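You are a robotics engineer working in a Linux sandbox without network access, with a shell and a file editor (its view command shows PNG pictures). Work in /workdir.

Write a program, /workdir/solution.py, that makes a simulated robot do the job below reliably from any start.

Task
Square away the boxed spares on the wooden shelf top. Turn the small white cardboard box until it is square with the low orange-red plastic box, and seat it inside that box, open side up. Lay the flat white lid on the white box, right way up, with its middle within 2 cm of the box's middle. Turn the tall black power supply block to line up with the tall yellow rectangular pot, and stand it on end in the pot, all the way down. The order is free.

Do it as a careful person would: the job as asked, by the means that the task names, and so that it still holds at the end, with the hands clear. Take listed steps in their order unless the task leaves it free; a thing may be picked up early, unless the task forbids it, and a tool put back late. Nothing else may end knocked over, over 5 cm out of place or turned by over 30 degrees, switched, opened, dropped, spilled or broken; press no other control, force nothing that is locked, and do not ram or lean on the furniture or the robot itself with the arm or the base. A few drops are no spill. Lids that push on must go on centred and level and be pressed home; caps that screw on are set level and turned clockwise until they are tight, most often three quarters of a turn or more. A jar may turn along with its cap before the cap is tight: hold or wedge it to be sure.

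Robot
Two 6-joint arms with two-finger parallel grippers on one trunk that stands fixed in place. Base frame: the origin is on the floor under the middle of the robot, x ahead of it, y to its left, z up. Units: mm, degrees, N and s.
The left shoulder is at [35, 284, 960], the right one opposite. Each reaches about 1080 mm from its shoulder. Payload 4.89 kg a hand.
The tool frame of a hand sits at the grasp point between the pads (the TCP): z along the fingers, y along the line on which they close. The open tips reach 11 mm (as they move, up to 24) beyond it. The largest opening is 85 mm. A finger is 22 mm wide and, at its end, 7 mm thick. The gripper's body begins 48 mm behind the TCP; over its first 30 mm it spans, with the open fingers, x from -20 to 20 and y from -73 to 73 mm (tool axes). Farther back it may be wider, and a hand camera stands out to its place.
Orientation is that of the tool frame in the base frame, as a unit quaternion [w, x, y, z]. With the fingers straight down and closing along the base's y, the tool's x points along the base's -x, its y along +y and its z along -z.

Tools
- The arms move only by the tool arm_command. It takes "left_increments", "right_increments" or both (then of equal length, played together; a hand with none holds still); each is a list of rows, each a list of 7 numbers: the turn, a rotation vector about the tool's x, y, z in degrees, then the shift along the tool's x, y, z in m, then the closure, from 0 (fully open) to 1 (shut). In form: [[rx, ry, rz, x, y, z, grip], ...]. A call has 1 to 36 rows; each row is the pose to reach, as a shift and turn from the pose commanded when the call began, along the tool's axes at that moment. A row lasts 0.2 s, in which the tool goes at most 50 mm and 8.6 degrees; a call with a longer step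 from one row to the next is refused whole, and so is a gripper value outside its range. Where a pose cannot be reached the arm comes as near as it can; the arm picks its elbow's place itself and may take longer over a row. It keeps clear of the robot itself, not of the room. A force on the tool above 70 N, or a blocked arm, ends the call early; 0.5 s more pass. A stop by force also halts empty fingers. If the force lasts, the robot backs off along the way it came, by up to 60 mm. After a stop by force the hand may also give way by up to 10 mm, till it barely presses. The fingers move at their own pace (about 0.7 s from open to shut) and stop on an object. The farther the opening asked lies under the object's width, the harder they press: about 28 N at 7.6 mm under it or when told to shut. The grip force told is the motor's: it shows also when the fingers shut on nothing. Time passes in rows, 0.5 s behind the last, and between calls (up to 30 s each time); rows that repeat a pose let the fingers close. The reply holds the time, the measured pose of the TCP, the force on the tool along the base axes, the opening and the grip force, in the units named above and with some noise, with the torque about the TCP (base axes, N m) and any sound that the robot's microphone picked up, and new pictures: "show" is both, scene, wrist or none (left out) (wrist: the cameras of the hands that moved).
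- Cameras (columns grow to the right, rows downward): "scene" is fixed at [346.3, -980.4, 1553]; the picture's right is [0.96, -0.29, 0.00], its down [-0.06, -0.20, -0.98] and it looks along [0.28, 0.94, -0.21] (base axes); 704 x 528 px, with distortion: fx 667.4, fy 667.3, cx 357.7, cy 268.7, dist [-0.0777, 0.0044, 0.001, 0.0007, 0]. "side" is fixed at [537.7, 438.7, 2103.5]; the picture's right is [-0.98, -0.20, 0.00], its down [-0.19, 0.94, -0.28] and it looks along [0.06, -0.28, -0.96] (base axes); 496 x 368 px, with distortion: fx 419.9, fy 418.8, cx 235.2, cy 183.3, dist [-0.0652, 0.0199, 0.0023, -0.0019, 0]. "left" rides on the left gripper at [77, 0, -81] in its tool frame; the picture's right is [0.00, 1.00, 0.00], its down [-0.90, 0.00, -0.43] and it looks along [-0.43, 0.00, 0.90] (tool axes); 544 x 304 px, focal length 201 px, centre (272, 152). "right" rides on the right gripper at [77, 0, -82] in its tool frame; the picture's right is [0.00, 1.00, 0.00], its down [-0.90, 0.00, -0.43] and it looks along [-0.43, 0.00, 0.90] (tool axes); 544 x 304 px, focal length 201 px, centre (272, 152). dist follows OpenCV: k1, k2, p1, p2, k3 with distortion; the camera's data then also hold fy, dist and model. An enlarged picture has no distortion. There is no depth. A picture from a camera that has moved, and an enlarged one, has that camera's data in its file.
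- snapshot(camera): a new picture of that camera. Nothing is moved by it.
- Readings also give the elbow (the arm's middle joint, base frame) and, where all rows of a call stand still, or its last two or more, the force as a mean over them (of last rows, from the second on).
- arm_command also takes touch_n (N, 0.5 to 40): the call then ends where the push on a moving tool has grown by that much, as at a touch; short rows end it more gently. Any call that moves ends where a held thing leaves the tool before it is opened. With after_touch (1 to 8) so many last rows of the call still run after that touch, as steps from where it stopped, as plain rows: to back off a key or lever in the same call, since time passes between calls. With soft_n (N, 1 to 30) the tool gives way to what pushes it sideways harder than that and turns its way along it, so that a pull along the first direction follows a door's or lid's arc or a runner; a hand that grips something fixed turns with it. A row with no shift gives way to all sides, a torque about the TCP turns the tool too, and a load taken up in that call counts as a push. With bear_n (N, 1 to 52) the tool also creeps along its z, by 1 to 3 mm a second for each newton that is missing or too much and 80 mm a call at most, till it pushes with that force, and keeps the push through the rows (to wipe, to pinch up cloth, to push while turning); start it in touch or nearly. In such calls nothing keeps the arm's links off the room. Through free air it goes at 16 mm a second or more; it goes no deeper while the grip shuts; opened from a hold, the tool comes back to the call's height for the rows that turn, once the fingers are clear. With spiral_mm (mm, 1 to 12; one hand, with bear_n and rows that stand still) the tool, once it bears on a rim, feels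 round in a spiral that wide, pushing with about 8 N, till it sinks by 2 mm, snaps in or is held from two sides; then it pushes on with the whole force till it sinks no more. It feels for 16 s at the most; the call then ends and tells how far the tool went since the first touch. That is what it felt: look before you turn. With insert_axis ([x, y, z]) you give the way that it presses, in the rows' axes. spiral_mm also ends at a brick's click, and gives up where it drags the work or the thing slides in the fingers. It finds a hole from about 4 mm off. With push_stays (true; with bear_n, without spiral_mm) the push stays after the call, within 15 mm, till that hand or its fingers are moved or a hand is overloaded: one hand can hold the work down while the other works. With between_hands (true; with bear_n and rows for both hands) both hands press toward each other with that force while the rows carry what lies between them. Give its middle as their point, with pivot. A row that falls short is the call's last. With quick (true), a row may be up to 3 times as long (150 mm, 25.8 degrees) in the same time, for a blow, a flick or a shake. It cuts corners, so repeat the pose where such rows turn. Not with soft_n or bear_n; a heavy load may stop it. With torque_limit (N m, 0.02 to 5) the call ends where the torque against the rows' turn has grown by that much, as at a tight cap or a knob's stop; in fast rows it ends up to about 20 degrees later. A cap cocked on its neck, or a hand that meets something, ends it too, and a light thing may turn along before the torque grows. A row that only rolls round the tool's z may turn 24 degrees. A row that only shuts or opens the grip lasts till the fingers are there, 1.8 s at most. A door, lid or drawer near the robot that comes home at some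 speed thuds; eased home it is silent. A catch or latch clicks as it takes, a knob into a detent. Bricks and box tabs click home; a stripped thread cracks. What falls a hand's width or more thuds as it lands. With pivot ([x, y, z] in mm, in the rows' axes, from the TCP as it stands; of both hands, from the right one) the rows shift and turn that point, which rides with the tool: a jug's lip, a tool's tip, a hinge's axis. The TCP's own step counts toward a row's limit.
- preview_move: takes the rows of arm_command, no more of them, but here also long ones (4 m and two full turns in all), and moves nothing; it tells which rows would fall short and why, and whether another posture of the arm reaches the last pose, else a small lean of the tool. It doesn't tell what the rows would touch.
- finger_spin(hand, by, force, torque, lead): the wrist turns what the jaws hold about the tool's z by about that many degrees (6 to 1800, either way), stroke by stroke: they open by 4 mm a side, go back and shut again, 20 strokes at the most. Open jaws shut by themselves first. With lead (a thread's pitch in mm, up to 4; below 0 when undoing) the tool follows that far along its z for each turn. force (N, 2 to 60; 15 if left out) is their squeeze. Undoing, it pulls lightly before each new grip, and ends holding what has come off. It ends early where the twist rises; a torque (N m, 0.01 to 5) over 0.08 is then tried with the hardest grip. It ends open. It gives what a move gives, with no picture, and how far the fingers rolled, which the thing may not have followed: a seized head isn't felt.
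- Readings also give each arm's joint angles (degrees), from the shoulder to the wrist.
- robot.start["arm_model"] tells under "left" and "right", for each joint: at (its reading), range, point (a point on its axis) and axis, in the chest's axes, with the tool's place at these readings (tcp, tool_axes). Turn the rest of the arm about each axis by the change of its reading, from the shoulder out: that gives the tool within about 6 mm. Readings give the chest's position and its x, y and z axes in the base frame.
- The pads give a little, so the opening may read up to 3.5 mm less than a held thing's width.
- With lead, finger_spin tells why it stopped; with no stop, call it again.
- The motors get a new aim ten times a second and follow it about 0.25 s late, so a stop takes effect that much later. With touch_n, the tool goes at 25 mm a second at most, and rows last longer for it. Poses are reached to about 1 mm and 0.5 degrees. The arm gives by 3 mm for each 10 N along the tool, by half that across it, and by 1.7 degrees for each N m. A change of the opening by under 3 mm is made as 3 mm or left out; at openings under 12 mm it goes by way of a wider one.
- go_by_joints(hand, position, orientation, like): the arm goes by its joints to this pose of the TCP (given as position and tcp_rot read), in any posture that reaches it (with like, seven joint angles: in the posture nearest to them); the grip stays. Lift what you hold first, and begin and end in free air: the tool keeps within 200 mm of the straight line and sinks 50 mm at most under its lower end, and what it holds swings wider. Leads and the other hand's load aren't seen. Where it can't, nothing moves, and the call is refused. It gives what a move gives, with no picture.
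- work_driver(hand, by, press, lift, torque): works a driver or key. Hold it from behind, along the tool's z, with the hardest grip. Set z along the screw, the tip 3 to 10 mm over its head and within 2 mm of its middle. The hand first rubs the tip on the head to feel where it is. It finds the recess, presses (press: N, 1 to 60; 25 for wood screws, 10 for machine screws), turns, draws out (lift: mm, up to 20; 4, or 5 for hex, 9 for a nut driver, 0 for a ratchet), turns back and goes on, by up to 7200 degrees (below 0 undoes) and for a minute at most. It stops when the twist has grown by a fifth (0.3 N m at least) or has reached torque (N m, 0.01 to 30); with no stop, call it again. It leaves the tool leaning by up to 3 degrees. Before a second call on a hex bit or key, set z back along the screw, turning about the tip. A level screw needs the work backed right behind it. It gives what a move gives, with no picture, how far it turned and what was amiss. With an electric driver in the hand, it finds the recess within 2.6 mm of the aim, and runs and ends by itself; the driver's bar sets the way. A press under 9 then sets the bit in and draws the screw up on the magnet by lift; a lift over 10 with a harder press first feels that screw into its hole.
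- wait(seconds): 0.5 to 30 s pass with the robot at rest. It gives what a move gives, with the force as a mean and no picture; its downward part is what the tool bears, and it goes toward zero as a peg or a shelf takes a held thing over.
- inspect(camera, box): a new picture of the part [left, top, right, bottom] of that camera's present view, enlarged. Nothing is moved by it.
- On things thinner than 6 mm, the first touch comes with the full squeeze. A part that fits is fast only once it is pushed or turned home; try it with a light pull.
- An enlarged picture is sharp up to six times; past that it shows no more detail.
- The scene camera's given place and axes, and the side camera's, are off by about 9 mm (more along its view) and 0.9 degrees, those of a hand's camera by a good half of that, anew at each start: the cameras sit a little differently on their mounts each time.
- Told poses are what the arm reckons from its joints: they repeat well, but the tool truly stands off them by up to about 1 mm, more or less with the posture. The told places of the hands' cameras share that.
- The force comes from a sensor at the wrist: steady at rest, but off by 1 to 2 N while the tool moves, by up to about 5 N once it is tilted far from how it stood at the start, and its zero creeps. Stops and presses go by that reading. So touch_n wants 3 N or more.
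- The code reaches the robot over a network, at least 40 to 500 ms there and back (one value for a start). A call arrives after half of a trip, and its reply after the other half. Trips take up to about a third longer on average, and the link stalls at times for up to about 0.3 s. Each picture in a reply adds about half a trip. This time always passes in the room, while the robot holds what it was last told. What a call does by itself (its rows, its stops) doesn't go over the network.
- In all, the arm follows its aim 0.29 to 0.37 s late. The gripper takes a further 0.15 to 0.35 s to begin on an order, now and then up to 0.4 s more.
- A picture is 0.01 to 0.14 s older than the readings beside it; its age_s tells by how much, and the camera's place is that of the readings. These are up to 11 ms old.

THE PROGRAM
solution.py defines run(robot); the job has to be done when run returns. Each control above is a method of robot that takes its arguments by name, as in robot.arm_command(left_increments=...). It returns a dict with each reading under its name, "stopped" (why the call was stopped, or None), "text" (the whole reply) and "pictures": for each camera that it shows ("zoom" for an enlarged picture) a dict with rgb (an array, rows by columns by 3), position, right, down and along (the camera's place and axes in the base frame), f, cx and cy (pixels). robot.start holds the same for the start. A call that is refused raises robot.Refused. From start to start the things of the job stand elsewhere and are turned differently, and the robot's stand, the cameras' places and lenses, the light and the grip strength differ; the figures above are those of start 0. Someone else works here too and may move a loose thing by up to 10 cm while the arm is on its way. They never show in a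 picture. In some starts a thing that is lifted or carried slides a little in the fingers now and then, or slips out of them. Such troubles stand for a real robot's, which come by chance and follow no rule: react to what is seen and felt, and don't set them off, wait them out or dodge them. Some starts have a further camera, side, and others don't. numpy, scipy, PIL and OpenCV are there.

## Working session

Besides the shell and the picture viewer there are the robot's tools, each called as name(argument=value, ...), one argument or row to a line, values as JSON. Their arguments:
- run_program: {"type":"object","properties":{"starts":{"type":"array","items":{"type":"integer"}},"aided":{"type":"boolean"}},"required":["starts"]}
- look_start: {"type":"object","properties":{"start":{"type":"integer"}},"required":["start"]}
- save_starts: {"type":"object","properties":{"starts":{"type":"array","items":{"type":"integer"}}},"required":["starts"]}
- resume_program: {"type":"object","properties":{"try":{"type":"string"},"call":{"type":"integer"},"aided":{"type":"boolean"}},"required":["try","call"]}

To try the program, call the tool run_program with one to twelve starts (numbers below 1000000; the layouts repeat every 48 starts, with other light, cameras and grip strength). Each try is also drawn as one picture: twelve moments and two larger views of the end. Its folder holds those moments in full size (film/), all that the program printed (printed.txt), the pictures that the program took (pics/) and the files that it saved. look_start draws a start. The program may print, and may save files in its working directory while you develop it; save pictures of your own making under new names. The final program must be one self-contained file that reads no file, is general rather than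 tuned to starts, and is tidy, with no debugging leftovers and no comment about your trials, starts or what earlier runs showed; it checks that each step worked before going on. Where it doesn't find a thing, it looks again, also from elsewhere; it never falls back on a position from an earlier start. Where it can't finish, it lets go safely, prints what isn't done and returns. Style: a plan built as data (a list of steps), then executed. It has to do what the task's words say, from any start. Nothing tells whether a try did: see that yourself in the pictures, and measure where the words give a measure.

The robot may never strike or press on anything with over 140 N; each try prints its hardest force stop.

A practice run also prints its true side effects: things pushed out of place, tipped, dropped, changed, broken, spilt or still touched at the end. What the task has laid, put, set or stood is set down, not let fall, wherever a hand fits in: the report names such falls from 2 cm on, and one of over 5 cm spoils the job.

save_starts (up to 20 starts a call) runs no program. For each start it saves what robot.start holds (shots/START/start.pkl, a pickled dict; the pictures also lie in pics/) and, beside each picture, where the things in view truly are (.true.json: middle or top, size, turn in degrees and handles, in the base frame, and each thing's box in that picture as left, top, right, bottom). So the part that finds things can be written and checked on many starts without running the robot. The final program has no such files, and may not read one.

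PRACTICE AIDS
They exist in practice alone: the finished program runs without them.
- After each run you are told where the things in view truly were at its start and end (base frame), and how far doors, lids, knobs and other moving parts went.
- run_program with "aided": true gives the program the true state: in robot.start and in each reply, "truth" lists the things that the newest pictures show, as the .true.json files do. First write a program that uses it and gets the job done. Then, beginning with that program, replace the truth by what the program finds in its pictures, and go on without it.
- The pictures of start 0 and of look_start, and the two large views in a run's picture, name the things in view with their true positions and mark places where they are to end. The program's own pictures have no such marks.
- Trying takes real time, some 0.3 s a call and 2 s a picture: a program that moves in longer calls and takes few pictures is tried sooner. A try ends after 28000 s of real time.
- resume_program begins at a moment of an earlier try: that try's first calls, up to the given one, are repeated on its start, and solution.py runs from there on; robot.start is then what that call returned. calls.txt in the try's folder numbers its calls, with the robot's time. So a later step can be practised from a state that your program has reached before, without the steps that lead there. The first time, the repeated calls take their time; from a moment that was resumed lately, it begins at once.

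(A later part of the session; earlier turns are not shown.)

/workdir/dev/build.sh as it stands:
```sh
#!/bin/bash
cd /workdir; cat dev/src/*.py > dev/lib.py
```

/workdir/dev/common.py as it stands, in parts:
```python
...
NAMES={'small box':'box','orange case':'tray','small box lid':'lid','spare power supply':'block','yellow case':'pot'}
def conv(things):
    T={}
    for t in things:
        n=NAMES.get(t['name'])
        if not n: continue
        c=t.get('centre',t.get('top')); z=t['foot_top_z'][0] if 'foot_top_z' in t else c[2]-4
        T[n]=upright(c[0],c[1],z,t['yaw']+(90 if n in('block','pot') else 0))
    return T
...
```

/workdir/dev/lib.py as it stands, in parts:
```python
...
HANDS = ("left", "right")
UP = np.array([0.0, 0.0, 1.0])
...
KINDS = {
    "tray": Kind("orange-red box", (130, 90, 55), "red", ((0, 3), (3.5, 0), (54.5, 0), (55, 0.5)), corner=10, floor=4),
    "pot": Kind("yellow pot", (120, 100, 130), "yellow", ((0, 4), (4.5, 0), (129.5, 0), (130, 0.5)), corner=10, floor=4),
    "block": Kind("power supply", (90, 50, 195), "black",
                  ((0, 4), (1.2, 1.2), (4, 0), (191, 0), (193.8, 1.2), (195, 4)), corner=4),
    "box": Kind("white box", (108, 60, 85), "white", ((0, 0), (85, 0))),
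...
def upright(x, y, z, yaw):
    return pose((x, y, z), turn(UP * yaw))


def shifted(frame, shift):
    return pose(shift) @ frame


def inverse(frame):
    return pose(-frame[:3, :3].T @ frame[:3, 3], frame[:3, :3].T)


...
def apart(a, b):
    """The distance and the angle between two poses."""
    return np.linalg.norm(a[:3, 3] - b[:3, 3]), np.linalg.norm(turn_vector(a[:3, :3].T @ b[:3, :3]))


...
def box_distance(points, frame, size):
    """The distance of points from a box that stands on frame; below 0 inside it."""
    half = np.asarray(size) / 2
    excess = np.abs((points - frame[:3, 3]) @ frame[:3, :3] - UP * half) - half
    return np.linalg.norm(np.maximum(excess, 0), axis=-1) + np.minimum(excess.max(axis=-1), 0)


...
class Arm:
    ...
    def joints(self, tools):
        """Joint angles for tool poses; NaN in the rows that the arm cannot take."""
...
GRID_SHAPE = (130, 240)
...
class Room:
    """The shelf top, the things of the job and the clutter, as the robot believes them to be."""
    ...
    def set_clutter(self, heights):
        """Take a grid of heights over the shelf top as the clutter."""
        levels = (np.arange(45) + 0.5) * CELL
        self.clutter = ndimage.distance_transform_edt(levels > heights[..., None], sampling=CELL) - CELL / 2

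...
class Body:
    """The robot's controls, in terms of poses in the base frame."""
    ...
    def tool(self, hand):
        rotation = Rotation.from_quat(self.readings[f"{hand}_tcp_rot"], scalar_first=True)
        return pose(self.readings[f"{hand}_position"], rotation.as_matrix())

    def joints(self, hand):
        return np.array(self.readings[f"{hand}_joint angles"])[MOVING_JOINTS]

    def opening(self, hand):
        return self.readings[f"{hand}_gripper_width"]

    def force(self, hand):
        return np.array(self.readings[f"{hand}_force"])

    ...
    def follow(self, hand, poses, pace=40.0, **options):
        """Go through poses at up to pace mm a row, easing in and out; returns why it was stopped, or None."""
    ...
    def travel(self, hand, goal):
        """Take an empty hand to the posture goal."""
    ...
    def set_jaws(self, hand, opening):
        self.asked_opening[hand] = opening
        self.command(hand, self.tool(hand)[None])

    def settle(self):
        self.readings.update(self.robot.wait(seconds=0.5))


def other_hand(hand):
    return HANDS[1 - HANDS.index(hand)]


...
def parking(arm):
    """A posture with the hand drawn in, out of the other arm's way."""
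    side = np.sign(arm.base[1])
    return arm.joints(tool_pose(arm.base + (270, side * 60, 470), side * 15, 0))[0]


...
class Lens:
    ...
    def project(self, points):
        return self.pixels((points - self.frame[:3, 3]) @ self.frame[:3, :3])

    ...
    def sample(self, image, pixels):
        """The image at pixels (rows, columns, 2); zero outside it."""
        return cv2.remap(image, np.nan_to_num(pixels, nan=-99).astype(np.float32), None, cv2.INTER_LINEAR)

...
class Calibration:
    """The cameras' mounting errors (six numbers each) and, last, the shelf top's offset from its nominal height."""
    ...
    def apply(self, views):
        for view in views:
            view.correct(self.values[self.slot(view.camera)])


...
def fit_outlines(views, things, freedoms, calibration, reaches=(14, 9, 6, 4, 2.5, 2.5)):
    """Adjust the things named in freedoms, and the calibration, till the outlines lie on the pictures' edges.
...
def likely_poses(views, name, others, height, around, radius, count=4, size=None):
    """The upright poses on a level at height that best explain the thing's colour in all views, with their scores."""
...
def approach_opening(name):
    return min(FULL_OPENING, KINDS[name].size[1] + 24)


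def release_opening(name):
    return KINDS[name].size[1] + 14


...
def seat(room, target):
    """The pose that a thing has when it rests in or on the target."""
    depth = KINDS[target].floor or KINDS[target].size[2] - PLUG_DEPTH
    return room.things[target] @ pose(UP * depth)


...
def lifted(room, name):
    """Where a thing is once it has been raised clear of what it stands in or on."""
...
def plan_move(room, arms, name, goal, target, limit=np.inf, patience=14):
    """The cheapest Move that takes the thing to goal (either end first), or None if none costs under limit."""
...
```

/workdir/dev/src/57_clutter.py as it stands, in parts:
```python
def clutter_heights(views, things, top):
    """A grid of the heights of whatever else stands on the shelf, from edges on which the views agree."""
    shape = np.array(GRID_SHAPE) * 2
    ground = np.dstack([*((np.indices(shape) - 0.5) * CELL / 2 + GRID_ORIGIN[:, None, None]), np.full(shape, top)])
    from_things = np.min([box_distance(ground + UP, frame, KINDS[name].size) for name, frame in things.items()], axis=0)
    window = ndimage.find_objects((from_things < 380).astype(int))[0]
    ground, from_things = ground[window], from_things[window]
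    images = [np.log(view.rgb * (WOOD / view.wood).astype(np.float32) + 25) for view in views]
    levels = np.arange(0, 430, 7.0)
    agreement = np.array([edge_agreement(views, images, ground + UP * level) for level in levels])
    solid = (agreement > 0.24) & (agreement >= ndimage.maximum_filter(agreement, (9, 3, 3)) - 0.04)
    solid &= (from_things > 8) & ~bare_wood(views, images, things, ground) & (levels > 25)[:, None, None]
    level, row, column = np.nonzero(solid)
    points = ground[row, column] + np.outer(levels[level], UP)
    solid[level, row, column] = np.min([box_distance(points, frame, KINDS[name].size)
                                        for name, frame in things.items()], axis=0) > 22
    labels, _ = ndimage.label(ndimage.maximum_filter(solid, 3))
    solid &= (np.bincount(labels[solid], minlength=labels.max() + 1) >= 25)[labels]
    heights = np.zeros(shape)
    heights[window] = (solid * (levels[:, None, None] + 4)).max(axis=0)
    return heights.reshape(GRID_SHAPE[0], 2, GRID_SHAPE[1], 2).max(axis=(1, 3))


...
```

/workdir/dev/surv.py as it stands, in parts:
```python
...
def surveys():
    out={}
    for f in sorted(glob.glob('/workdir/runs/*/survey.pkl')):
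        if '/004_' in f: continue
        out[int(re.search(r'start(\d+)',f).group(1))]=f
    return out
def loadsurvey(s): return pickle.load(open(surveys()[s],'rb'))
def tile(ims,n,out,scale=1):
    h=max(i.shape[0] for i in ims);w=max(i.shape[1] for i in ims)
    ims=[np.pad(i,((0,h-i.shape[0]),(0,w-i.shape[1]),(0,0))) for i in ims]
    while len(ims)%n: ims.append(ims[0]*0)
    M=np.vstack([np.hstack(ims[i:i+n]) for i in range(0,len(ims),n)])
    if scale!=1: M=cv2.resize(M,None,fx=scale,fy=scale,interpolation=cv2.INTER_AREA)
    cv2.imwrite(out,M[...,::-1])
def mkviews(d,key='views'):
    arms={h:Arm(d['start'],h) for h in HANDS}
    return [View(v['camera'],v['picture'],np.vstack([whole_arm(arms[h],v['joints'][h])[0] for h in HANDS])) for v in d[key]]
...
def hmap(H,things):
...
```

```bash
cd /workdir && cat dev/src/60_plan.py; cat solution.py; cat dev/common.py dev/surv.py
```

```text
# ---------------------------------------------------------------- planning a move

PLUG_DEPTH = 8
RIM_CLEARANCE = 14
LIFT = 22
LEAST_GAP = 5
ENTRY_LEANS = (0, 6, 12)


@dataclass
class Grasp:
    """The tool's pose in a thing's frame. toward is the level direction from the thing to the hand."""
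    tool: np.ndarray
    toward: np.ndarray
    cost: float


@dataclass
class Move:
    """One pick and place: the tool's poses along each stretch."""
    name: str
    hand: str
    grasp: Grasp
    goal: np.ndarray
    approach: np.ndarray
    carry: np.ndarray
    descent: np.ndarray
    retreat: np.ndarray
    cost: float


def approach_opening(name):
    return min(FULL_OPENING, KINDS[name].size[1] + 24)


def release_opening(name):
    return KINDS[name].size[1] + 14


@functools.cache
def grasps(name):
    """The ways to take a thing across its width, with the fingers leaning along its length."""
    length, width, height = KINDS[name].size
    tip, found = tip_reach(width), []
    for tilt, heading in itertools.product(range(-85, 86, 5), (0, 180)):
        sine, cosine = np.sin(np.radians(abs(tilt))), np.cos(np.radians(tilt))
        toward = turn(UP * heading) @ (-1.0 if tilt >= 0 else 1.0, 0, 0)
        lowest = tip * cosine + 11 * sine
        if name == "lid":
            spots = [((tip * sine - 11 * cosine) * min(1, abs(tilt) / 20), 3.5 + lowest, abs(tilt) / 20)]
        elif name == "box":
            spots = [(back, 57 + lowest, abs(tilt) / 40 + back / 15) for back in (0, 10, 20)]
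        else:
            spots = [(back, level, back / 8 + abs(level - 170) / 40) for back in (0, 6, 12, 20) for level in (150, 162, 174)]
        for back, level, cost in spots:
            tool = tool_pose(back * toward + UP * level, heading, tilt)
            body = carried(tool[None], hand_spheres(width)[1])[0]
            middle = body[abs(body[:, 1]) < width / 2 + 5]
            if (box_distance(middle[:, :3], np.eye(4), (length, width, height)) - middle[:, 3]).min() > 3 \
                    and (body[:, 2] - body[:, 3]).min() > 6:
                found.append(Grasp(tool, toward, cost))
    return found


@functools.cache
def skin(name):
    """Points (as spheres of no size) all over a thing's box."""
    length, width, height = KINDS[name].size
    grid = itertools.product(np.linspace(-length / 2, length / 2, 5), np.linspace(-width / 2, width / 2, 3),
                             np.linspace(0, height, 2 + height // 45))
    return np.array([(*point, 0) for point in grid])


def seat(room, target):
    """The pose that a thing has when it rests in or on the target."""
    depth = KINDS[target].floor or KINDS[target].size[2] - PLUG_DEPTH
    return room.things[target] @ pose(UP * depth)


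def stretch_gap(room, arm, others, name, tools, opening, grasp=None, beside=()):
    """The least gap along the tool poses, or -inf where the arm cannot follow them.

    With a grasp the thing rides along; the things named in beside may come near it and the finger tips.
    """
    joints = arm.joints(tools)
    if not np.isfinite(joints).all() or np.abs(np.diff(joints, axis=0)).max(initial=0) > 25:
        return -np.inf
    fingers, body = (carried(tools, spheres) for spheres in hand_spheres(opening))
    gaps = [room.arm_gaps(arm, joints, [name] * (grasp is not None)).min(), room.gaps(body, [name]).min() + 4,
            room.thing_gaps(fingers, [name, *beside]).min() + 2, room.clutter_gaps(fingers).min(),
            sphere_gaps(np.concatenate([arm.link_spheres(joints), body], axis=1), others).min() - 15]
    if grasp is not None:
        load = carried(tools @ inverse(grasp.tool), skin(name))
        gaps += [room.thing_gaps(load, [name, *beside]).min(), room.clutter_gaps(load).min() + 4]
    return min(gaps)


def gap_cost(gap):
    return np.inf if gap < LEAST_GAP else (max(0, 28 - gap) / 9) ** 2


def posture_cost(arm, tools):
    """Grows as a posture nears the arm's full stretch, a joint's end or a straight wrist."""
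    joints = arm.joints(tools)
    room_left = np.minimum(joints - arm.low, arm.high - joints)
    room_left[:, 4] = WRIST_BEND_LIMIT - abs(joints[:, 4] - 90)
    return np.nan_to_num(((np.maximum(0, 18 - room_left) / 11) ** 2).sum(axis=1), nan=np.inf)


def way_in(room, arm, others, name, tool, opening, beside=()):
    """The best straight way for open fingers from free air to tool, round the thing name; with its cost."""
    best = np.inf, None
    spheres = np.vstack(hand_spheres(FULL_OPENING))
    for raised in (0, 0.6, 3):
        direction = (raised * UP - tool[:3, 2]) / np.linalg.norm(raised * UP - tool[:3, 2])
        starts = np.array([shifted(tool, direction * distance) for distance in range(50, 141, 10)])
        clear = room.gaps(carried(starts, spheres)).min(axis=1) > 22
        if clear.any():
            tools = line(starts[clear.argmax()], tool)
            cost = (gap_cost(stretch_gap(room, arm, others, name, tools, opening, beside=beside))
                    + posture_cost(arm, tools[:1])[0] / 2 + raised / 10)
            if cost < best[0]:
                best = cost, tools
    return best


def way_down(room, arm, others, name, grasp, goal, target):
    """The best way for a held thing from over the target's rim down to goal; with its cost.

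    A thing that goes deep into the target may enter leaning toward the hand, and straightens as it sinks.
    """
    rim = room.things[target][2, 3] + KINDS[target].size[2] if target else goal[2, 3] + LIFT - RIM_CLEARANCE
    beside = [target, "tray" if target == "box" else None]
    best = np.inf, None
    for lean in ENTRY_LEANS if rim - goal[2, 3] > 100 else (0,):
        height = rim - goal[2, 3] + RIM_CLEARANCE + KINDS[name].size[0] / 2 * np.sin(np.radians(lean))
        hover = goal @ pose(UP * height, turn(lean * np.cross(UP, grasp.toward)))
        tools = line(hover, goal, step=12) @ grasp.tool
        cost = posture_cost(arm, tools[[0, -1]]).sum() + lean / 5
        if cost < best[0]:
            cost += gap_cost(stretch_gap(room, arm, others, name, tools, KINDS[name].size[1], grasp, beside))
            best = min(best, (cost, tools), key=lambda option: option[0])
    return best


def way_across(room, arm, others, name, grasp, first, last, tries=120):
    """The best way for a held thing between the tool poses first and last; with its cost."""
    start, end = first @ inverse(grasp.tool), last @ inverse(grasp.tool)
    high = max(start[2, 3], end[2, 3])
    random = np.random.default_rng(0)
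    swing = wrap(yaw_of(end) - yaw_of(start))
    routes = []
    for index in range(tries):
        spread = index / tries
        yaw_change = swing - 360 * np.sign(swing) * (index % 4 == 3 and abs(swing) > 90)
        stops = [start]
        for share in sorted(random.uniform(0, 1, 2) ** 2 if index > 2 else (0, 0.5)):
            position = start[:3, 3] + share * (end[:3, 3] - start[:3, 3]) + random.normal(0, 110 * spread, 3) * (1, 1, 0)
            level = high + (random.uniform(-120, 130) * spread ** 0.5 if index > 2 else 12 * index)
            yaw = yaw_of(start) + yaw_change * np.clip(share + random.normal(0, 0.5 * spread), 0, 1)
            stops.append(upright(*position[:2], max(level, start[2, 3]), yaw))
        stops.append(end)
        routes.append((sum(max(distance, 1.5 * angle) for distance, angle in map(apart, stops, stops[1:])) / 150, stops))
    best = np.inf, None
    for cost, stops in sorted(routes, key=lambda route: route[0]):
        if cost >= best[0]:
            break
        tools = np.vstack([line(a, b, step=15)[1:] for a, b in zip(stops, stops[1:])]) @ grasp.tool
        cost += posture_cost(arm, tools).max() / 2
        if cost < best[0]:
            gap = stretch_gap(room, arm, others, name, tools, KINDS[name].size[1], grasp)
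            best = min(best, (cost + gap_cost(gap + 8 * (gap > LEAST_GAP)), tools), key=lambda option: option[0])
    return best


def plan_delivery(room, arm, others, name, grasp, first, goal, target, tries=120):
    """The cost and the stretches (carry, descent, retreat) that take a held thing from the tool pose first to goal."""
    cost, descent = way_down(room, arm, others, name, grasp, goal, target)
    if descent is not None:
        extra, retreat = way_in(room.with_thing(name, goal), arm, others, name, descent[-1], release_opening(name),
                                [target, "tray" if target == "box" else None])
        if retreat is not None:
            more, carry = way_across(room, arm, others, name, grasp, first, descent[0], tries)
            if carry is not None:
                return cost + extra / 2 + more, (carry, descent, retreat[::-1])
    return np.inf, None


def lifted(room, name):
    """Where a thing is once it has been raised clear of what it stands in or on."""
    frame, clear = room.things[name], room.things[name][2, 3] + LIFT
    for other, holder in room.things.items():
        if other != name and box_distance(frame[:3, 3] + UP * 2, holder, KINDS[other].size) < 8:
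            clear = max(clear, holder[2, 3] + KINDS[other].size[2] + RIM_CLEARANCE)
    return shifted(frame, UP * (clear - frame[2, 3]))


def plan_move(room, arms, name, goal, target, limit=np.inf, patience=14):
    """The cheapest Move that takes the thing to goal (either end first), or None if none costs under limit."""
    options, start, raised = [], room.things[name], lifted(room, name)
    tools = np.array([grasp.tool for grasp in grasps(name)])
    costs = np.array([grasp.cost for grasp in grasps(name)])
    for hand, end in itertools.product(HANDS, (goal, goal @ pose(rotation=turn(UP * 180)))):
        arm = arms[hand]
        rise = 0 if target is None else KINDS[target].size[2] * 0.75 * (target != "box") + 10
        bounds = costs + sum(posture_cost(arm, frame @ tools) / 2 for frame in (start, raised, end, shifted(end, UP * rise)))
        options += [(bound, hand, end, grasp) for bound, grasp in zip(bounds, grasps(name)) if bound < limit]
    ranked = []
    for bound, hand, end, grasp in sorted(options, key=lambda option: option[0])[:15 * patience]:
        if len(ranked) >= patience and bound > sorted(option[0] for option in ranked)[2]:
            break
        arm, others = arms[hand], parked_rest(arms, hand)
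        cost, descent = way_down(room, arm, others, name, grasp, end, target)
        if descent is not None:
            extra, approach = way_in(room, arm, others, name, start @ grasp.tool, approach_opening(name))
            if approach is not None:
                pick_cost = grasp.cost + extra + posture_cost(arm, raised @ grasp.tool)[0]
                ranked.append((pick_cost + cost, pick_cost, hand, end, grasp, approach))
    best = None
    for bound, pick_cost, hand, end, grasp, approach in sorted(ranked, key=lambda option: option[0])[:patience]:
        if bound + 2 >= limit:
            break
        cost, stretches = plan_delivery(room, arms[hand], parked_rest(arms, hand), name, grasp, raised @ grasp.tool,
                                        end, target)
        if pick_cost + cost < limit:
            limit = pick_cost + cost
            best = Move(name, hand, grasp, end, approach, *stretches, limit)
    return best


def parked_rest(arms, hand):
    """Spheres round the rest of the robot while the other arm is parked."""
    idle = arms[other_hand(hand)]
    return np.vstack([whole_arm(idle, parking(idle))[0], MAST])


import sys,pickle; sys.path.insert(0,'/workdir/dev')
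from common import *
def run(robot):
    room=Room(); body=Body(robot,room); T=conv(robot.start['truth'])
    c=(np.max([t[:3,3] for t in T.values()],0)+np.min([t[:3,3] for t in T.values()],0))/2+UP*50
    views=[]; zooms=[]
    def keep(cam,p,L=views): L.append(dict(camera=cam,picture=p,joints={h:body.joints(h) for h in HANDS}))
    for cam,p in robot.start['pictures'].items(): keep(cam,p)
    for h in HANDS: body.travel(h,parking(body.arms[h]))
    def zoom(cam,p,n):
        a,b,cc=KINDS[n].size
        X=place(T[n],[(i*a/2,j*b/2,k*cc) for i in(-1,1) for j in(-1,1) for k in(0,1)])-p['position']
        z=X@p['along']
        if z.min()<30: return
        uv=np.c_[X@p['right']/z*p['f']+p['cx'],X@p['down']/z*p['f']+p['cy']]
        H,W=p['rgb'].shape[:2]; lo=uv.min(0)-12; hi=uv.max(0)+12
        if (lo<0).any() or hi[0]>W or hi[1]>H: return
        r=robot.inspect(camera=cam,box=[int(x) for x in (*lo,*hi)]); keep(cam,r['pictures']['zoom'],zooms); zooms[-1]['thing']=n
    for h in HANDS:
        s=1 if h=='left' else -1
        for i,wish in enumerate(((500,40,50*s,-20*s),(470,30,10*s,-70*s),(450,35,-30*s,-80*s))):
            q=viewpoint(room,body.arms[h],c,body.rest_of_robot(h),wish,body.joints(h))
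            if q is None: print('none'); continue
            try: body.travel(h,q)
            except Trouble as e: print(e,body.readings['text']); continue
            r=robot.snapshot(camera=h); keep(h,r['pictures'][h]); T.update(conv(r['truth']))
            for n in (('lid','box'),('tray',),('pot','block'))[(i+(h=='right'))%3]:
                if n in T: zoom(h,r['pictures'][h],n)
        body.travel(h,parking(body.arms[h]))
    pickle.dump(dict(start=robot.start,views=views,zooms=zooms,T=T,T_end=conv(r['truth'])),open('survey.pkl','wb'))
import json,glob,pickle,sys
sys.path.insert(0,'/workdir/dev')
from lib import *
NAMES={'small box':'box','orange case':'tray','small box lid':'lid','spare power supply':'block','yellow case':'pot'}
def conv(things):
    T={}
    for t in things:
        n=NAMES.get(t['name'])
        if not n: continue
        c=t.get('centre',t.get('top')); z=t['foot_top_z'][0] if 'foot_top_z' in t else c[2]-4
        T[n]=upright(c[0],c[1],z,t['yaw']+(90 if n in('block','pot') else 0))
    return T
def load(s):
    d=pickle.load(open(f'/workdir/shots/{s}/start.pkl','rb')); T={}
    for f in glob.glob(f'/workdir/shots/{s}/pics/*.true.json'): T.update(conv(json.load(open(f))['things']))
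    return d,T
from common import *
import os,re
def surveys():
    out={}
    for f in sorted(glob.glob('/workdir/runs/*/survey.pkl')):
        if '/004_' in f: continue
        out[int(re.search(r'start(\d+)',f).group(1))]=f
    return out
def loadsurvey(s): return pickle.load(open(surveys()[s],'rb'))
def tile(ims,n,out,scale=1):
    h=max(i.shape[0] for i in ims);w=max(i.shape[1] for i in ims)
    ims=[np.pad(i,((0,h-i.shape[0]),(0,w-i.shape[1]),(0,0))) for i in ims]
    while len(ims)%n: ims.append(ims[0]*0)
    M=np.vstack([np.hstack(ims[i:i+n]) for i in range(0,len(ims),n)])
    if scale!=1: M=cv2.resize(M,None,fx=scale,fy=scale,interpolation=cv2.INTER_AREA)
    cv2.imwrite(out,M[...,::-1])
def mkviews(d,key='views'):
    arms={h:Arm(d['start'],h) for h in HANDS}
    return [View(v['camera'],v['picture'],np.vstack([whole_arm(arms[h],v['joints'][h])[0] for h in HANDS])) for v in d[key]]
def truth(s,d):
    T=dict(d['T'])
    return T
def draw(v,things,names=None,reach=4,k=1):
    im=cv2.resize(np.clip(v.rgb,0,255).astype(np.uint8),None,fx=k,fy=k,interpolation=cv2.INTER_CUBIC)
    for n in names or things:
        p,px,nr=outline(v,n,things)
        if not len(p): continue
        sc=v.focal[0]/((place(things[n],p)-v.frame[:3,3])@v.frame[:3,2])
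        o,q=find_edges(v,KINDS[n].colour,px,nr,np.maximum(reach*sc,2))
        for a,b,c in zip(px,px+o[:,None]*nr,q):
            cv2.circle(im,tuple(np.round((a+.5)*k-.5).astype(int)),1,(0,255,0),-1)
            if c>0.1: cv2.circle(im,tuple(np.round((b+.5)*k-.5).astype(int)),1,(255,0,255),-1)
    return im
def err(A,B): return (*(A[:2,3]-B[:2,3]).round(1),round(wrap(yaw_of(A)-yaw_of(B),180),1))
def fe(e): return '(%.1f %.1f %.1f)'%e
def hmap(H,things):
    im=cv2.applyColorMap(np.clip(H/400*255,0,255).astype(np.uint8),cv2.COLORMAP_JET)[...,::-1]*(H>0)[...,None]
    im=cv2.resize(im.astype(np.uint8),None,fx=4,fy=4,interpolation=cv2.INTER_NEAREST)
    for n,t in things.items():
        a,b,c=KINDS[n].size; P=(place(t,[(a/2,b/2,0),(-a/2,b/2,0),(-a/2,-b/2,0),(a/2,-b/2,0)])[:,:2]-GRID_ORIGIN)/CELL*4+1.5
        cv2.polylines(im,[P[:,::-1].astype(np.int32)],True,(255,255,255),1)
    c=((things['tray'][:2,3]-GRID_ORIGIN)/CELL*4).astype(int)
    return np.pad(im,((200,200),(200,200),(0,0)))[c[0]+70:c[0]+440,c[1]-20:c[1]+460][::-1,::-1]
```

```bash
cd /workdir && cat dev/t_plan.py dev/t_cl.py dev/t_det.py dev/t_acc.py; ls runs; nproc; free -g
```

```text
from surv import *
import time
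def desc(m,arms):
    if m is None: return 'NONE'
    q=arms[m.hand].joints(np.vstack([m.approach,m.carry,m.descent])); G=m.grasp.tool
    t=np.degrees(np.arccos(-G[2,2]))*(1 if G[2,0]<0 else -1)
    return f"{m.hand[0]} t{t:.0f} b{np.hypot(*G[:2,3]):.0f} z{G[2,3]:.0f} l{tilt_of(m.descent[0]@inverse(G)):.0f} e{q[:,2].min():.0f} c{m.cost:.1f}"
def setup(s):
    d,T=load(s)
    if s==11: T['pot']=upright(591,-695,1100,0)
    if s==0: T['pot']=upright(905,-5,1100,45)
    room=Room(); room.things=dict(T); H=np.zeros(GRID_SHAPE); H[-1,-1]=10; room.set_clutter(H)
    return d,room,{h:Arm(d,h) for h in HANDS}
if __name__=='__main__':
  for s in range(36):
    d,room,arms=setup(s); o=f'{s:2d}'; t0=time.time()
    for n,tg in (('box','tray'),('lid','box'),('block','pot')):
        m=plan_move(room,arms,n,seat(room,tg),tg); o+=' | '+desc(m,arms); room.things[n]=seat(room,tg)
    print(o,round(time.time()-t0,1))
from surv import *
import time
ims=[]
for s in surveys():
    d=loadsurvey(s); V=mkviews(d); Z=mkviews(d,'zooms'); T=d['T']
    if s==11: T['pot']=upright(591,-695,1100,0)
    if s==0: T['pot']=likely_poses(V[4:],'pot',{},1100,(850,0),200)[0][1]
    f=fit_outlines(V[4:]+Z,T,dict.fromkeys(T,RESTING),Calibration()); cal=f.calibration; o=str(s)
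    for v in (V[0],V[3]):
        g=fit_outlines([v],f.things,dict.fromkeys(T,(.7,.7,.15,.1,.1,.3)),cal,(45,35,25,16,10,6,4,2.5)); cal=g.calibration
        o+=f' {v.camera} {cal.values[cal.slot(v.camera)].round(1)} '+' '.join(f'{x:.2f}' for x in g.support.values())
    print(o); cal.apply(V)
    t0=time.time(); H=clutter_heights([V[0]]+V[3:],f.things,1100); ims.append(hmap(H,f.things))
print(time.time()-t0)
tile(ims,4,'t.png',0.8)
from surv import *
import time
def err(A,B): return (*(A[:2,3]-B[:2,3]).round(1),round(wrap(yaw_of(A)-yaw_of(B),180),1))
def fe(e): return '(%.1f %.1f %.1f)'%e
for s in surveys():
    d=loadsurvey(s); V=mkviews(d); T=d['T']; H=V[4:]; t0=time.time()
    found={}; cal=Calibration(); o=f'{s:2d}'
    for n in KINDS:
        L=likely_poses(H,n,found,1100,T['tray'][:2,3]+30,500)
        R=[]
        for sc,P in L:
            f=fit_outlines(H,{**found,n:P},{n:RESTING},cal); R.append((f.support[n],sc,f.things[n]))
        R.sort(key=lambda r:-r[0]-r[1]); found[n]=R[0][2]
        alt=[r for r in R if apart(r[2],R[0][2])[0]>15]
        o+=f' {n} {R[0][1]:.2f}/{R[0][0]:.2f}'+(f'[{alt[0][1]:.2f}/{alt[0][0]:.2f}]' if alt else '')
    f=fit_outlines(H,found,dict.fromkeys(found,RESTING),cal)
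    print(o,round(time.time()-t0,1)); print('   ',' '.join(f'{fe(err(f.things[n],T[n]))} {f.support[n]:.2f}' for n in T and KINDS if n in T),'top',f.calibration.values[24].round(1))
from surv import *
for mode in ('wide','both'):
  A=[]
  for s in surveys():
    d=loadsurvey(s); V=mkviews(d); Z=mkviews(d,'zooms'); T=d['T']
    rng=np.random.default_rng(s)
    T0={n:shifted(t,[*rng.normal(0,3,2),0]) for n,t in T.items()}
    f=fit_outlines(V[4:]+(Z if mode=='both' else []),T0,dict.fromkeys(T,RESTING),Calibration())
    E=[err(f.things[n],T[n]) for n in KINDS if n in T]; A+=E
    if mode=='both': print(s,' '.join(map(fe,E)),f.calibration.values[24].round(1),np.round(list(f.doubt.values()),1))
  print(mode,np.sqrt(np.mean(np.square(A),0)).round(2))
003_start2
004_start1
004_start12
005_start0
005_start11
005_start14
005_start2
005_start21
005_start28
005_start3
005_start30
005_start31
005_start5
005_start8
005_start9
2
               total        used        free      shared  buff/cache   available
Mem:               3           0           3           0           0           3
Swap:              0           0           0
```

View /workdir/start0/pics/000_scene.png

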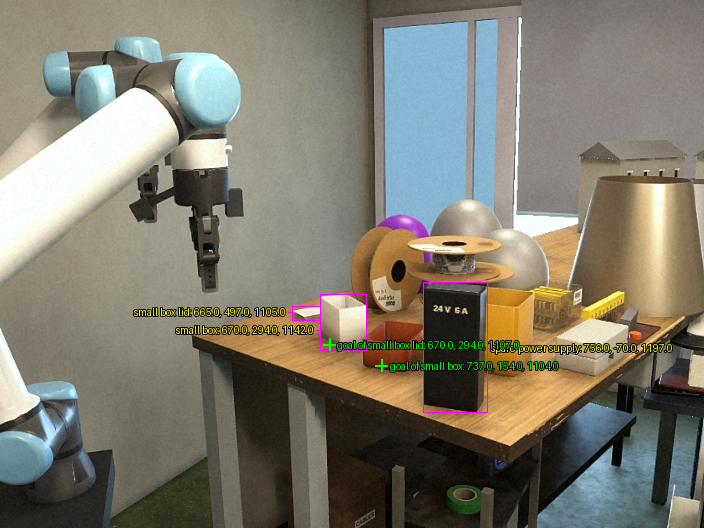

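```bash
cd /workdir/dev && cat > t.py <<'E'
from surv import *
ims=[]
for s in surveys():
    d=loadsurvey(s)
    ims.append(cv2.resize(d['views'][3]['picture']['rgb'],(496,368)))
tile(ims,4,'t.png',1)
print(list(surveys()))
E
python t.py; cat ../shots/2/pics/000_side.true.json | head -c 3000
```

```text
[0, 11, 14, 2, 21, 28, 3, 30, 31, 5, 8, 9]
{"time_s": 0.0, "things": [{"name": "small box", "centre": [689.0, 263.0, 1142.0], "size": [108.0, 60.0, 85.0], "yaw": -39.0, "tilt": 0, "foot_top_z": [1100.0, 1185.0], "box": [261, 171, 288, 204]}, {"name": "orange case", "top": [670.0, 38.0, 1104.0], "size": [124.0, 84.0], "yaw": 58.0}, {"name": "small box lid", "centre": [666.0, 425.0, 1105.0], "size": [108.0, 60.0, 11.0], "yaw": 15.0, "tilt": 0, "foot_top_z": [1100.0, 1111.0], "box": [275, 142, 304, 164]}, {"name": "spare power supply", "centre": [769.0, -188.0, 1197.0], "size": [50.0, 90.0, 195.0], "yaw": -156.0, "tilt": 0, "foot_top_z": [1100.0, 1295.0], "box": [217, 286, 237, 329]}, {"name": "yellow case", "top": [849.0, -86.0, 1104.0], "size": [94.0, 114.0], "yaw": -71.0}, {"name": "plastic box", "centre": [670.0, 38.0, 1127.0], "size": [130.0, 90.0, 55.0], "yaw": 58.0, "tilt": 0, "foot_top_z": [1100.0, 1155.0], "box": [219, 218, 258, 252]}]}
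```

View /workdir/dev/t.png

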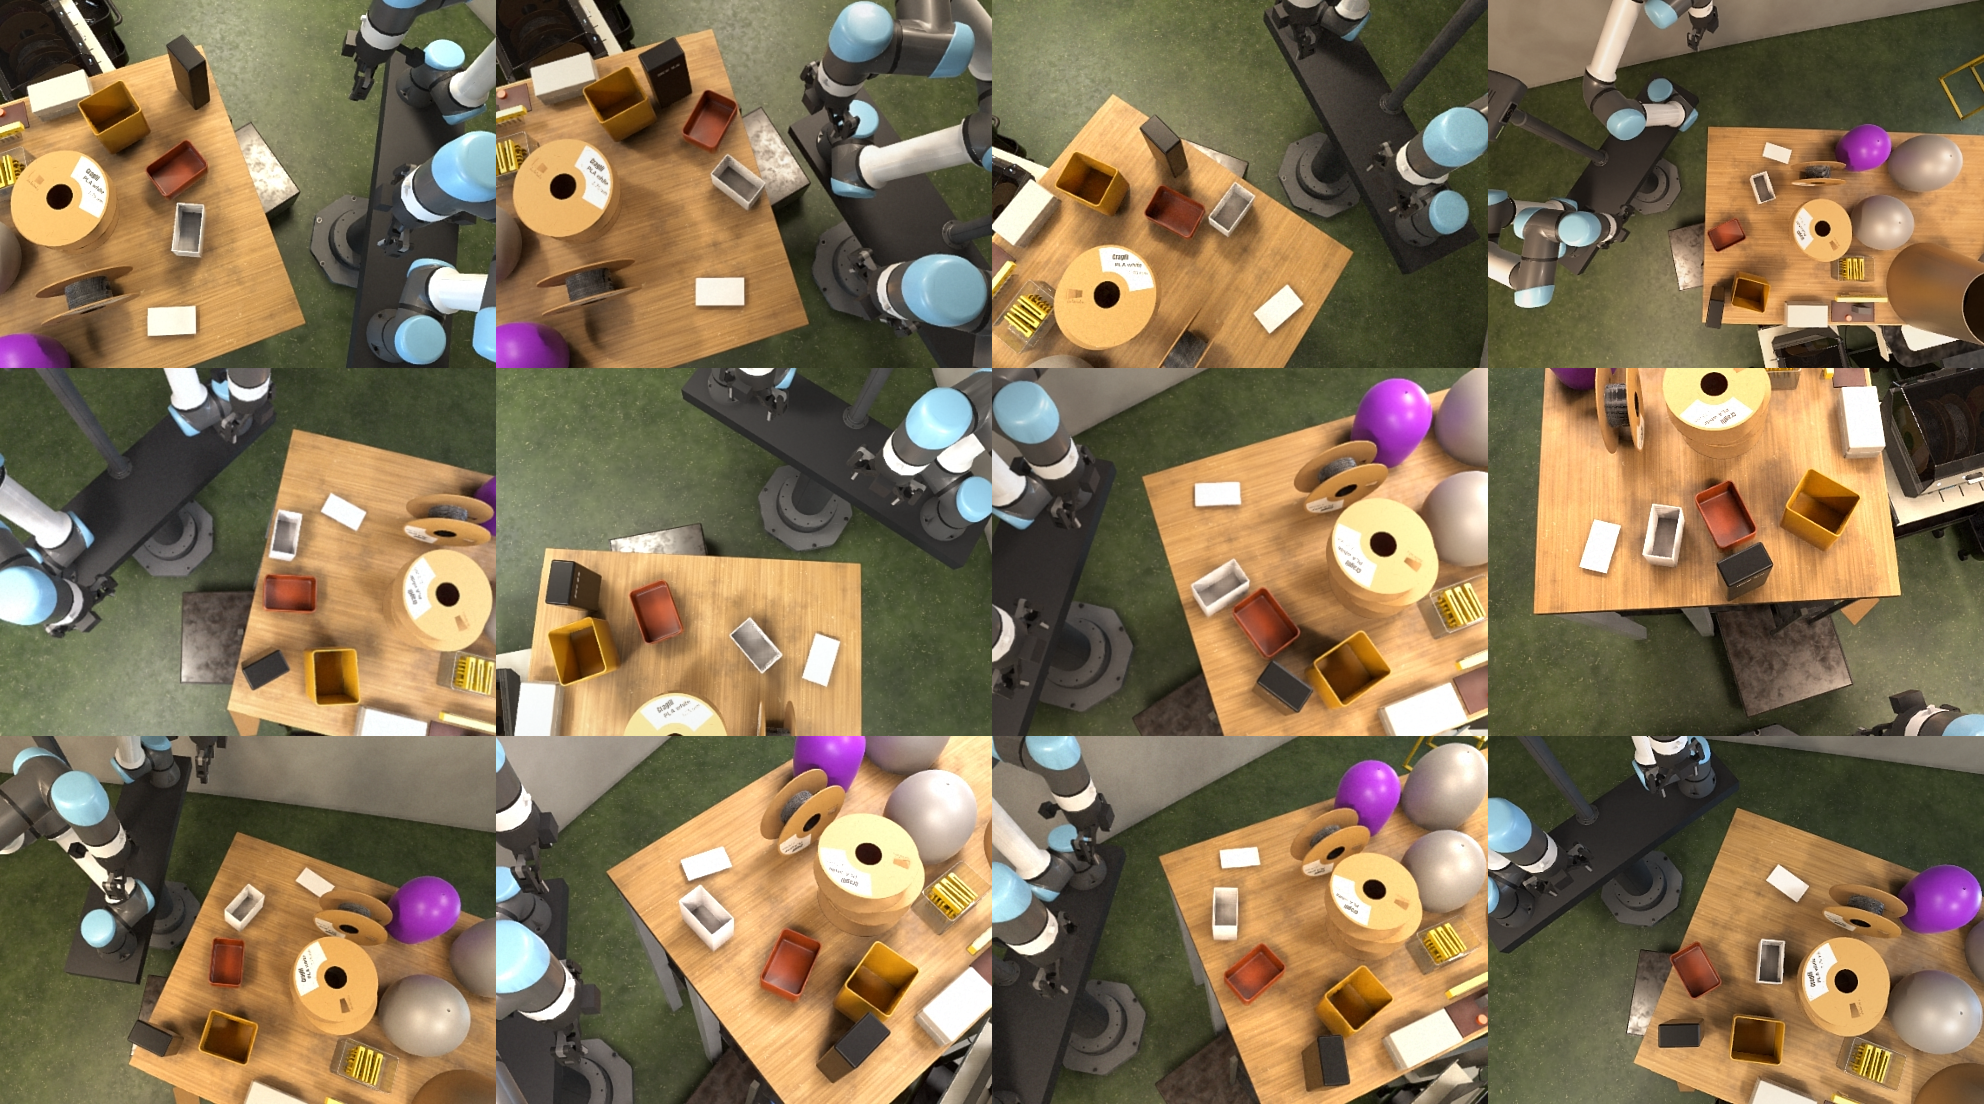

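```bash
cd /workdir/dev && cat > t_cl.py <<'E'
from surv import *
import time
def clutter_heights(views, things, top):
    shape = np.array(GRID_SHAPE) * 2
    ground = np.dstack([*((np.indices(shape) - 0.5) * CELL / 2 + GRID_ORIGIN[:, None, None]), np.full(shape, top)])
    from_things = np.min([box_distance(ground + UP, frame, KINDS[name].size) for name, frame in things.items()], axis=0)
    window = ndimage.find_objects((from_things < 380).astype(int))[0]
    ground, from_things = ground[window], from_things[window]
    images = [np.log(view.rgb * (WOOD / view.wood).astype(np.float32) + 25) for view in views]
    levels = np.arange(0, 430, 7.0)
    agreement = np.array([edge_agreement(views, images, ground + UP * level) for level in levels])
    solid = (agreement > TH) & (agreement >= ndimage.maximum_filter(agreement, (9, 3, 3)) - 0.04)
    solid &= (from_things > 12) & (levels > 25)[:, None, None]
    level, row, column = np.nonzero(solid)
    points = ground[row, column] + np.outer(levels[level], UP)
    solid[level, row, column] = np.min([box_distance(points, frame, KINDS[name].size)
                                        for name, frame in things.items()], axis=0) > 22
    labels, _ = ndimage.label(ndimage.maximum_filter(solid, 3))
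    solid &= (np.bincount(labels[solid], minlength=labels.max() + 1) >= CL)[labels]
    heights = np.zeros(shape)
    heights[window] = (solid * (levels[:, None, None] + 4)).max(axis=0)
    return heights.reshape(GRID_SHAPE[0], 2, GRID_SHAPE[1], 2).max(axis=(1, 3))
def edge_agreement(views, images, points):
    patterns, count = [], 0
    for view, image in zip(views, images):
        pixels = view.project(points)
        patch = view.sample(image, pixels)
        patch = cv2.blur(patch, (B1, B1)) - cv2.blur(patch, (B2, B2))
        seen = cv2.erode(view.sample(view.uncovered, pixels), np.ones((7, 7))) > 0.9
        patterns.append(patch * (seen / np.sqrt(cv2.blur(dot(patch, patch), (5, 5)) + EPS))[..., None])
        count = count + seen
    total = np.sum(patterns, axis=0)
    shared = cv2.blur(dot(total, total) - sum(dot(pattern, pattern) for pattern in patterns), (5, 5))
    return shared / (count * (count - 1) + 4) * (count >= 4)
B1,B2,EPS,TH,CL=1,5,0.003,0.27,14
ims=[]
for s in surveys():
    d=loadsurvey(s); V=mkviews(d); Z=mkviews(d,'zooms'); T=d['T']
    if s==11: T['pot']=upright(591,-695,1100,0)
    if s==0: T['pot']=likely_poses(V[4:],'pot',{},1100,(850,0),200)[0][1]
    f=fit_outlines(V[4:]+Z,T,dict.fromkeys(T,RESTING),Calibration()); cal=f.calibration; o=str(s)
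    cal.apply(V)
    t0=time.time(); H=clutter_heights(V[4:],f.things,1100); ims.append(hmap(H,f.things))
print(time.time()-t0)
tile(ims,4,'t.png',1)
E
python t_cl.py
```

```text
2.129072427749634
```

View /workdir/dev/t.png

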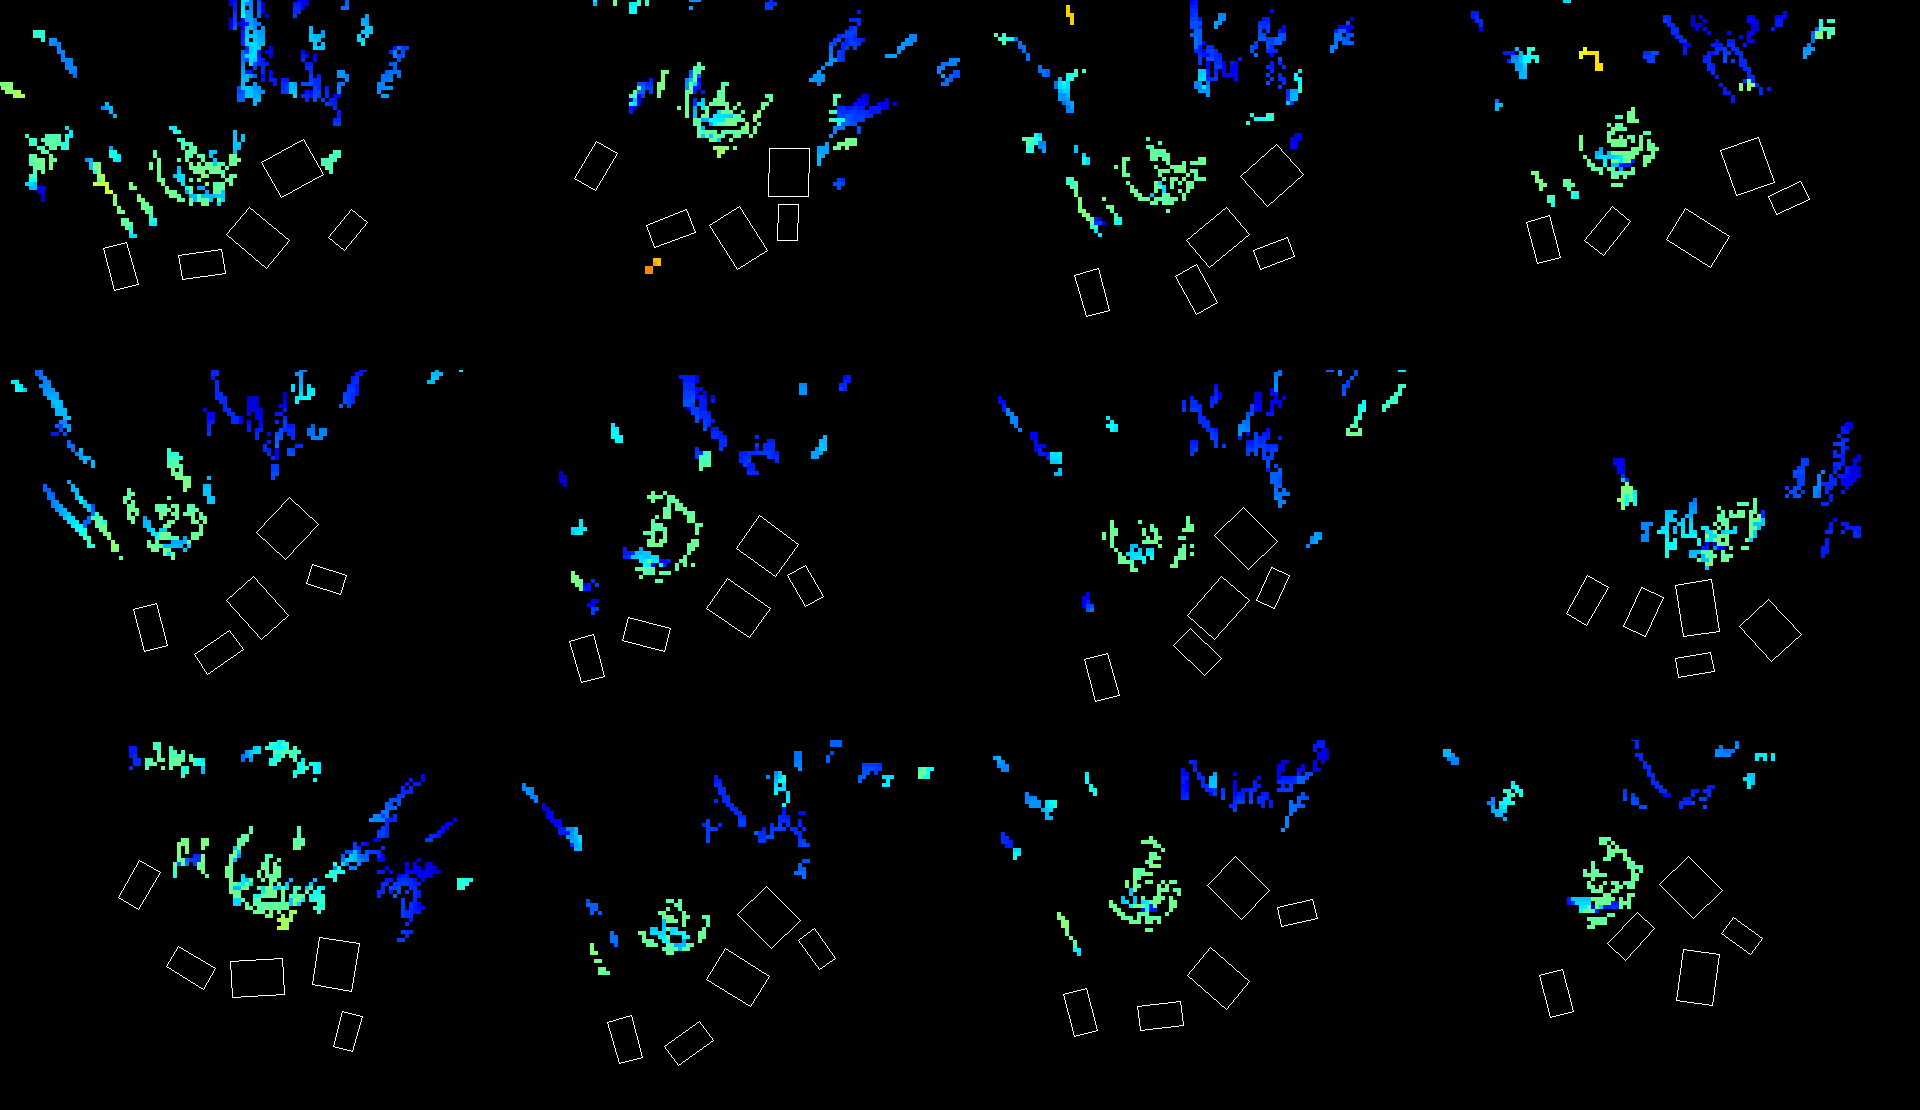

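```bash
cd /workdir/dev && python - <<'E'
s=open('t_cl.py').read()
s=s[s.index('def clutter_heights'):s.index('B1,B2,EPS')]
s=s.replace('TH)','0.27)').replace('>= CL','>= 14').replace('cv2.blur(patch, (B1, B1)) - cv2.blur(patch, (B2, B2))','patch - cv2.blur(patch, (5, 5))').replace('EPS','0.003')
s=s.replace('top):\n','top):\n    """A grid of the heights of whatever else stands on the shelf, from edges on which the views agree."""\n',1)
s=s.replace('def edge_agreement(views, images, points):\n','\n\ndef edge_agreement(views, images, points):\n    """How well the views\' patterns correlate on a level grid of points."""\n')
open('src/57_clutter.py','w').write(s+'\n\n')
E
./build.sh
cat > rec.py <<'E'
import pickle,json
class Rec:
    """records calls and replies"""
    def __init__(s,robot,pictures=True):
        s.r=robot; s.start=robot.start; s.Refused=robot.Refused; s.log=[('start',{},robot.start)]; s.pictures=pictures; s.truth=robot.start.get('truth')
    def __getattr__(s,name):
        f=getattr(s.r,name)
        def call(**k):
            out=f(**k); s.log.append((name,k,out))
            if out.get('truth') is not None: s.truth=out['truth']
            return out
        return call
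    def save(s): pickle.dump(s.log,open('rec.pkl','wb'))
E
cat > ../solution.py <<'E'
import sys,pickle; sys.path.insert(0,'/workdir/dev')
from common import *
from rec import Rec
def run(robot):
    robot=Rec(robot)
    try: go(robot)
    except Trouble as e: print('trouble',e)
    finally: robot.save()
def go(robot):
    room=Room(); body=Body(robot,room); room.things=conv(robot.start['truth'])
    H=np.zeros(GRID_SHAPE); H[-1,-1]=10; room.set_clutter(H)
    def look(cam='side'):
        r=robot.snapshot(camera=cam); T=conv(r['truth'])
        for n,t in T.items():
            if n in room.things and apart(t,room.things[n])[0]>3 and n!=held[0]: print('  moved',n,(t[:3,3]-room.things[n][:3,3]).round())
        room.things.update(T); return T
    held=[None]
    for h in HANDS: body.travel(h,parking(body.arms[h]))
    for name,target in (('box','tray'),('lid','box'),('block','pot')):
      for attempt in range(3):
        look()
        m=plan_move(room,body.arms,name,seat(room,target),target)
        if m is None: print(name,'no plan'); break
        h=m.hand; arm=body.arms[h]; was=room.things[name]; wt=room.things[target]
        body.travel(other_hand(h),parking(body.arms[other_hand(h)]))
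        body.asked_opening[h]=approach_opening(name)
        body.travel(h,arm.joints(m.approach[0])[0])
        look()
        if apart(was,room.things[name])[0]>3: print('moved at pre'); continue
        st=body.follow(h,m.approach,pace=8,touch_n=8)
        look()
        if st or apart(was,room.things[name])[0]>3:
            print('moved in approach',st); body.go(h,m.approach[::-1],pace=15); continue
        f0=body.force(h)
        body.set_jaws(h,KINDS[name].size[1]-(9 if name=='block' else 5)); body.settle(); held[0]=name
        print(name,h,'t',round(body.readings['time_s']),'w',body.opening(h),'F',body.readings[h+'_grasp_force'],end=' ')
        body.go(h,[lifted(room,name)@m.grasp.tool],pace=10); body.settle()
        print('load',(body.force(h)-f0).round(1),end=' ')
        def rel():
            T=look(h); 
            if name not in T: T=look()
            t=[x for x in robot.truth if NAMES.get(x['name'])==name]
            return ((T[name][:3,3]-(body.tool(h)@inverse(m.grasp.tool))[:3,3]).round(), t[0]['tilt']) if name in T else None
        print('slid',rel(),end=' ')
        body.go(h,m.carry,pace=20); body.settle()
        print('slid',rel(),'w',body.opening(h),end=' '); look()
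        goal=room.things[target]@inverse(wt)@m.goal
        d=goal@inverse(m.goal)@m.descent
        body.go(h,d[:1],pace=10)
        st=body.follow(h,[*d,shifted(d[-1],-4*UP)],pace=5,touch_n=5)
        print('down',st,(body.tool(h)[:3,3]-d[-1][:3,3]).round(1),(body.force(h)-f0).round(1),end=' ')
        body.set_jaws(h,release_opening(name)); body.settle()
        body.go(h,goal@inverse(m.goal)@m.retreat[1:],pace=15)
        look(); print('end',(room.things[name][:3,3]-goal[:3,3]).round(1)); held[0]=None
        break
    for h in HANDS: body.travel(h,parking(body.arms[h]))
E
```

```text
(no output)
```

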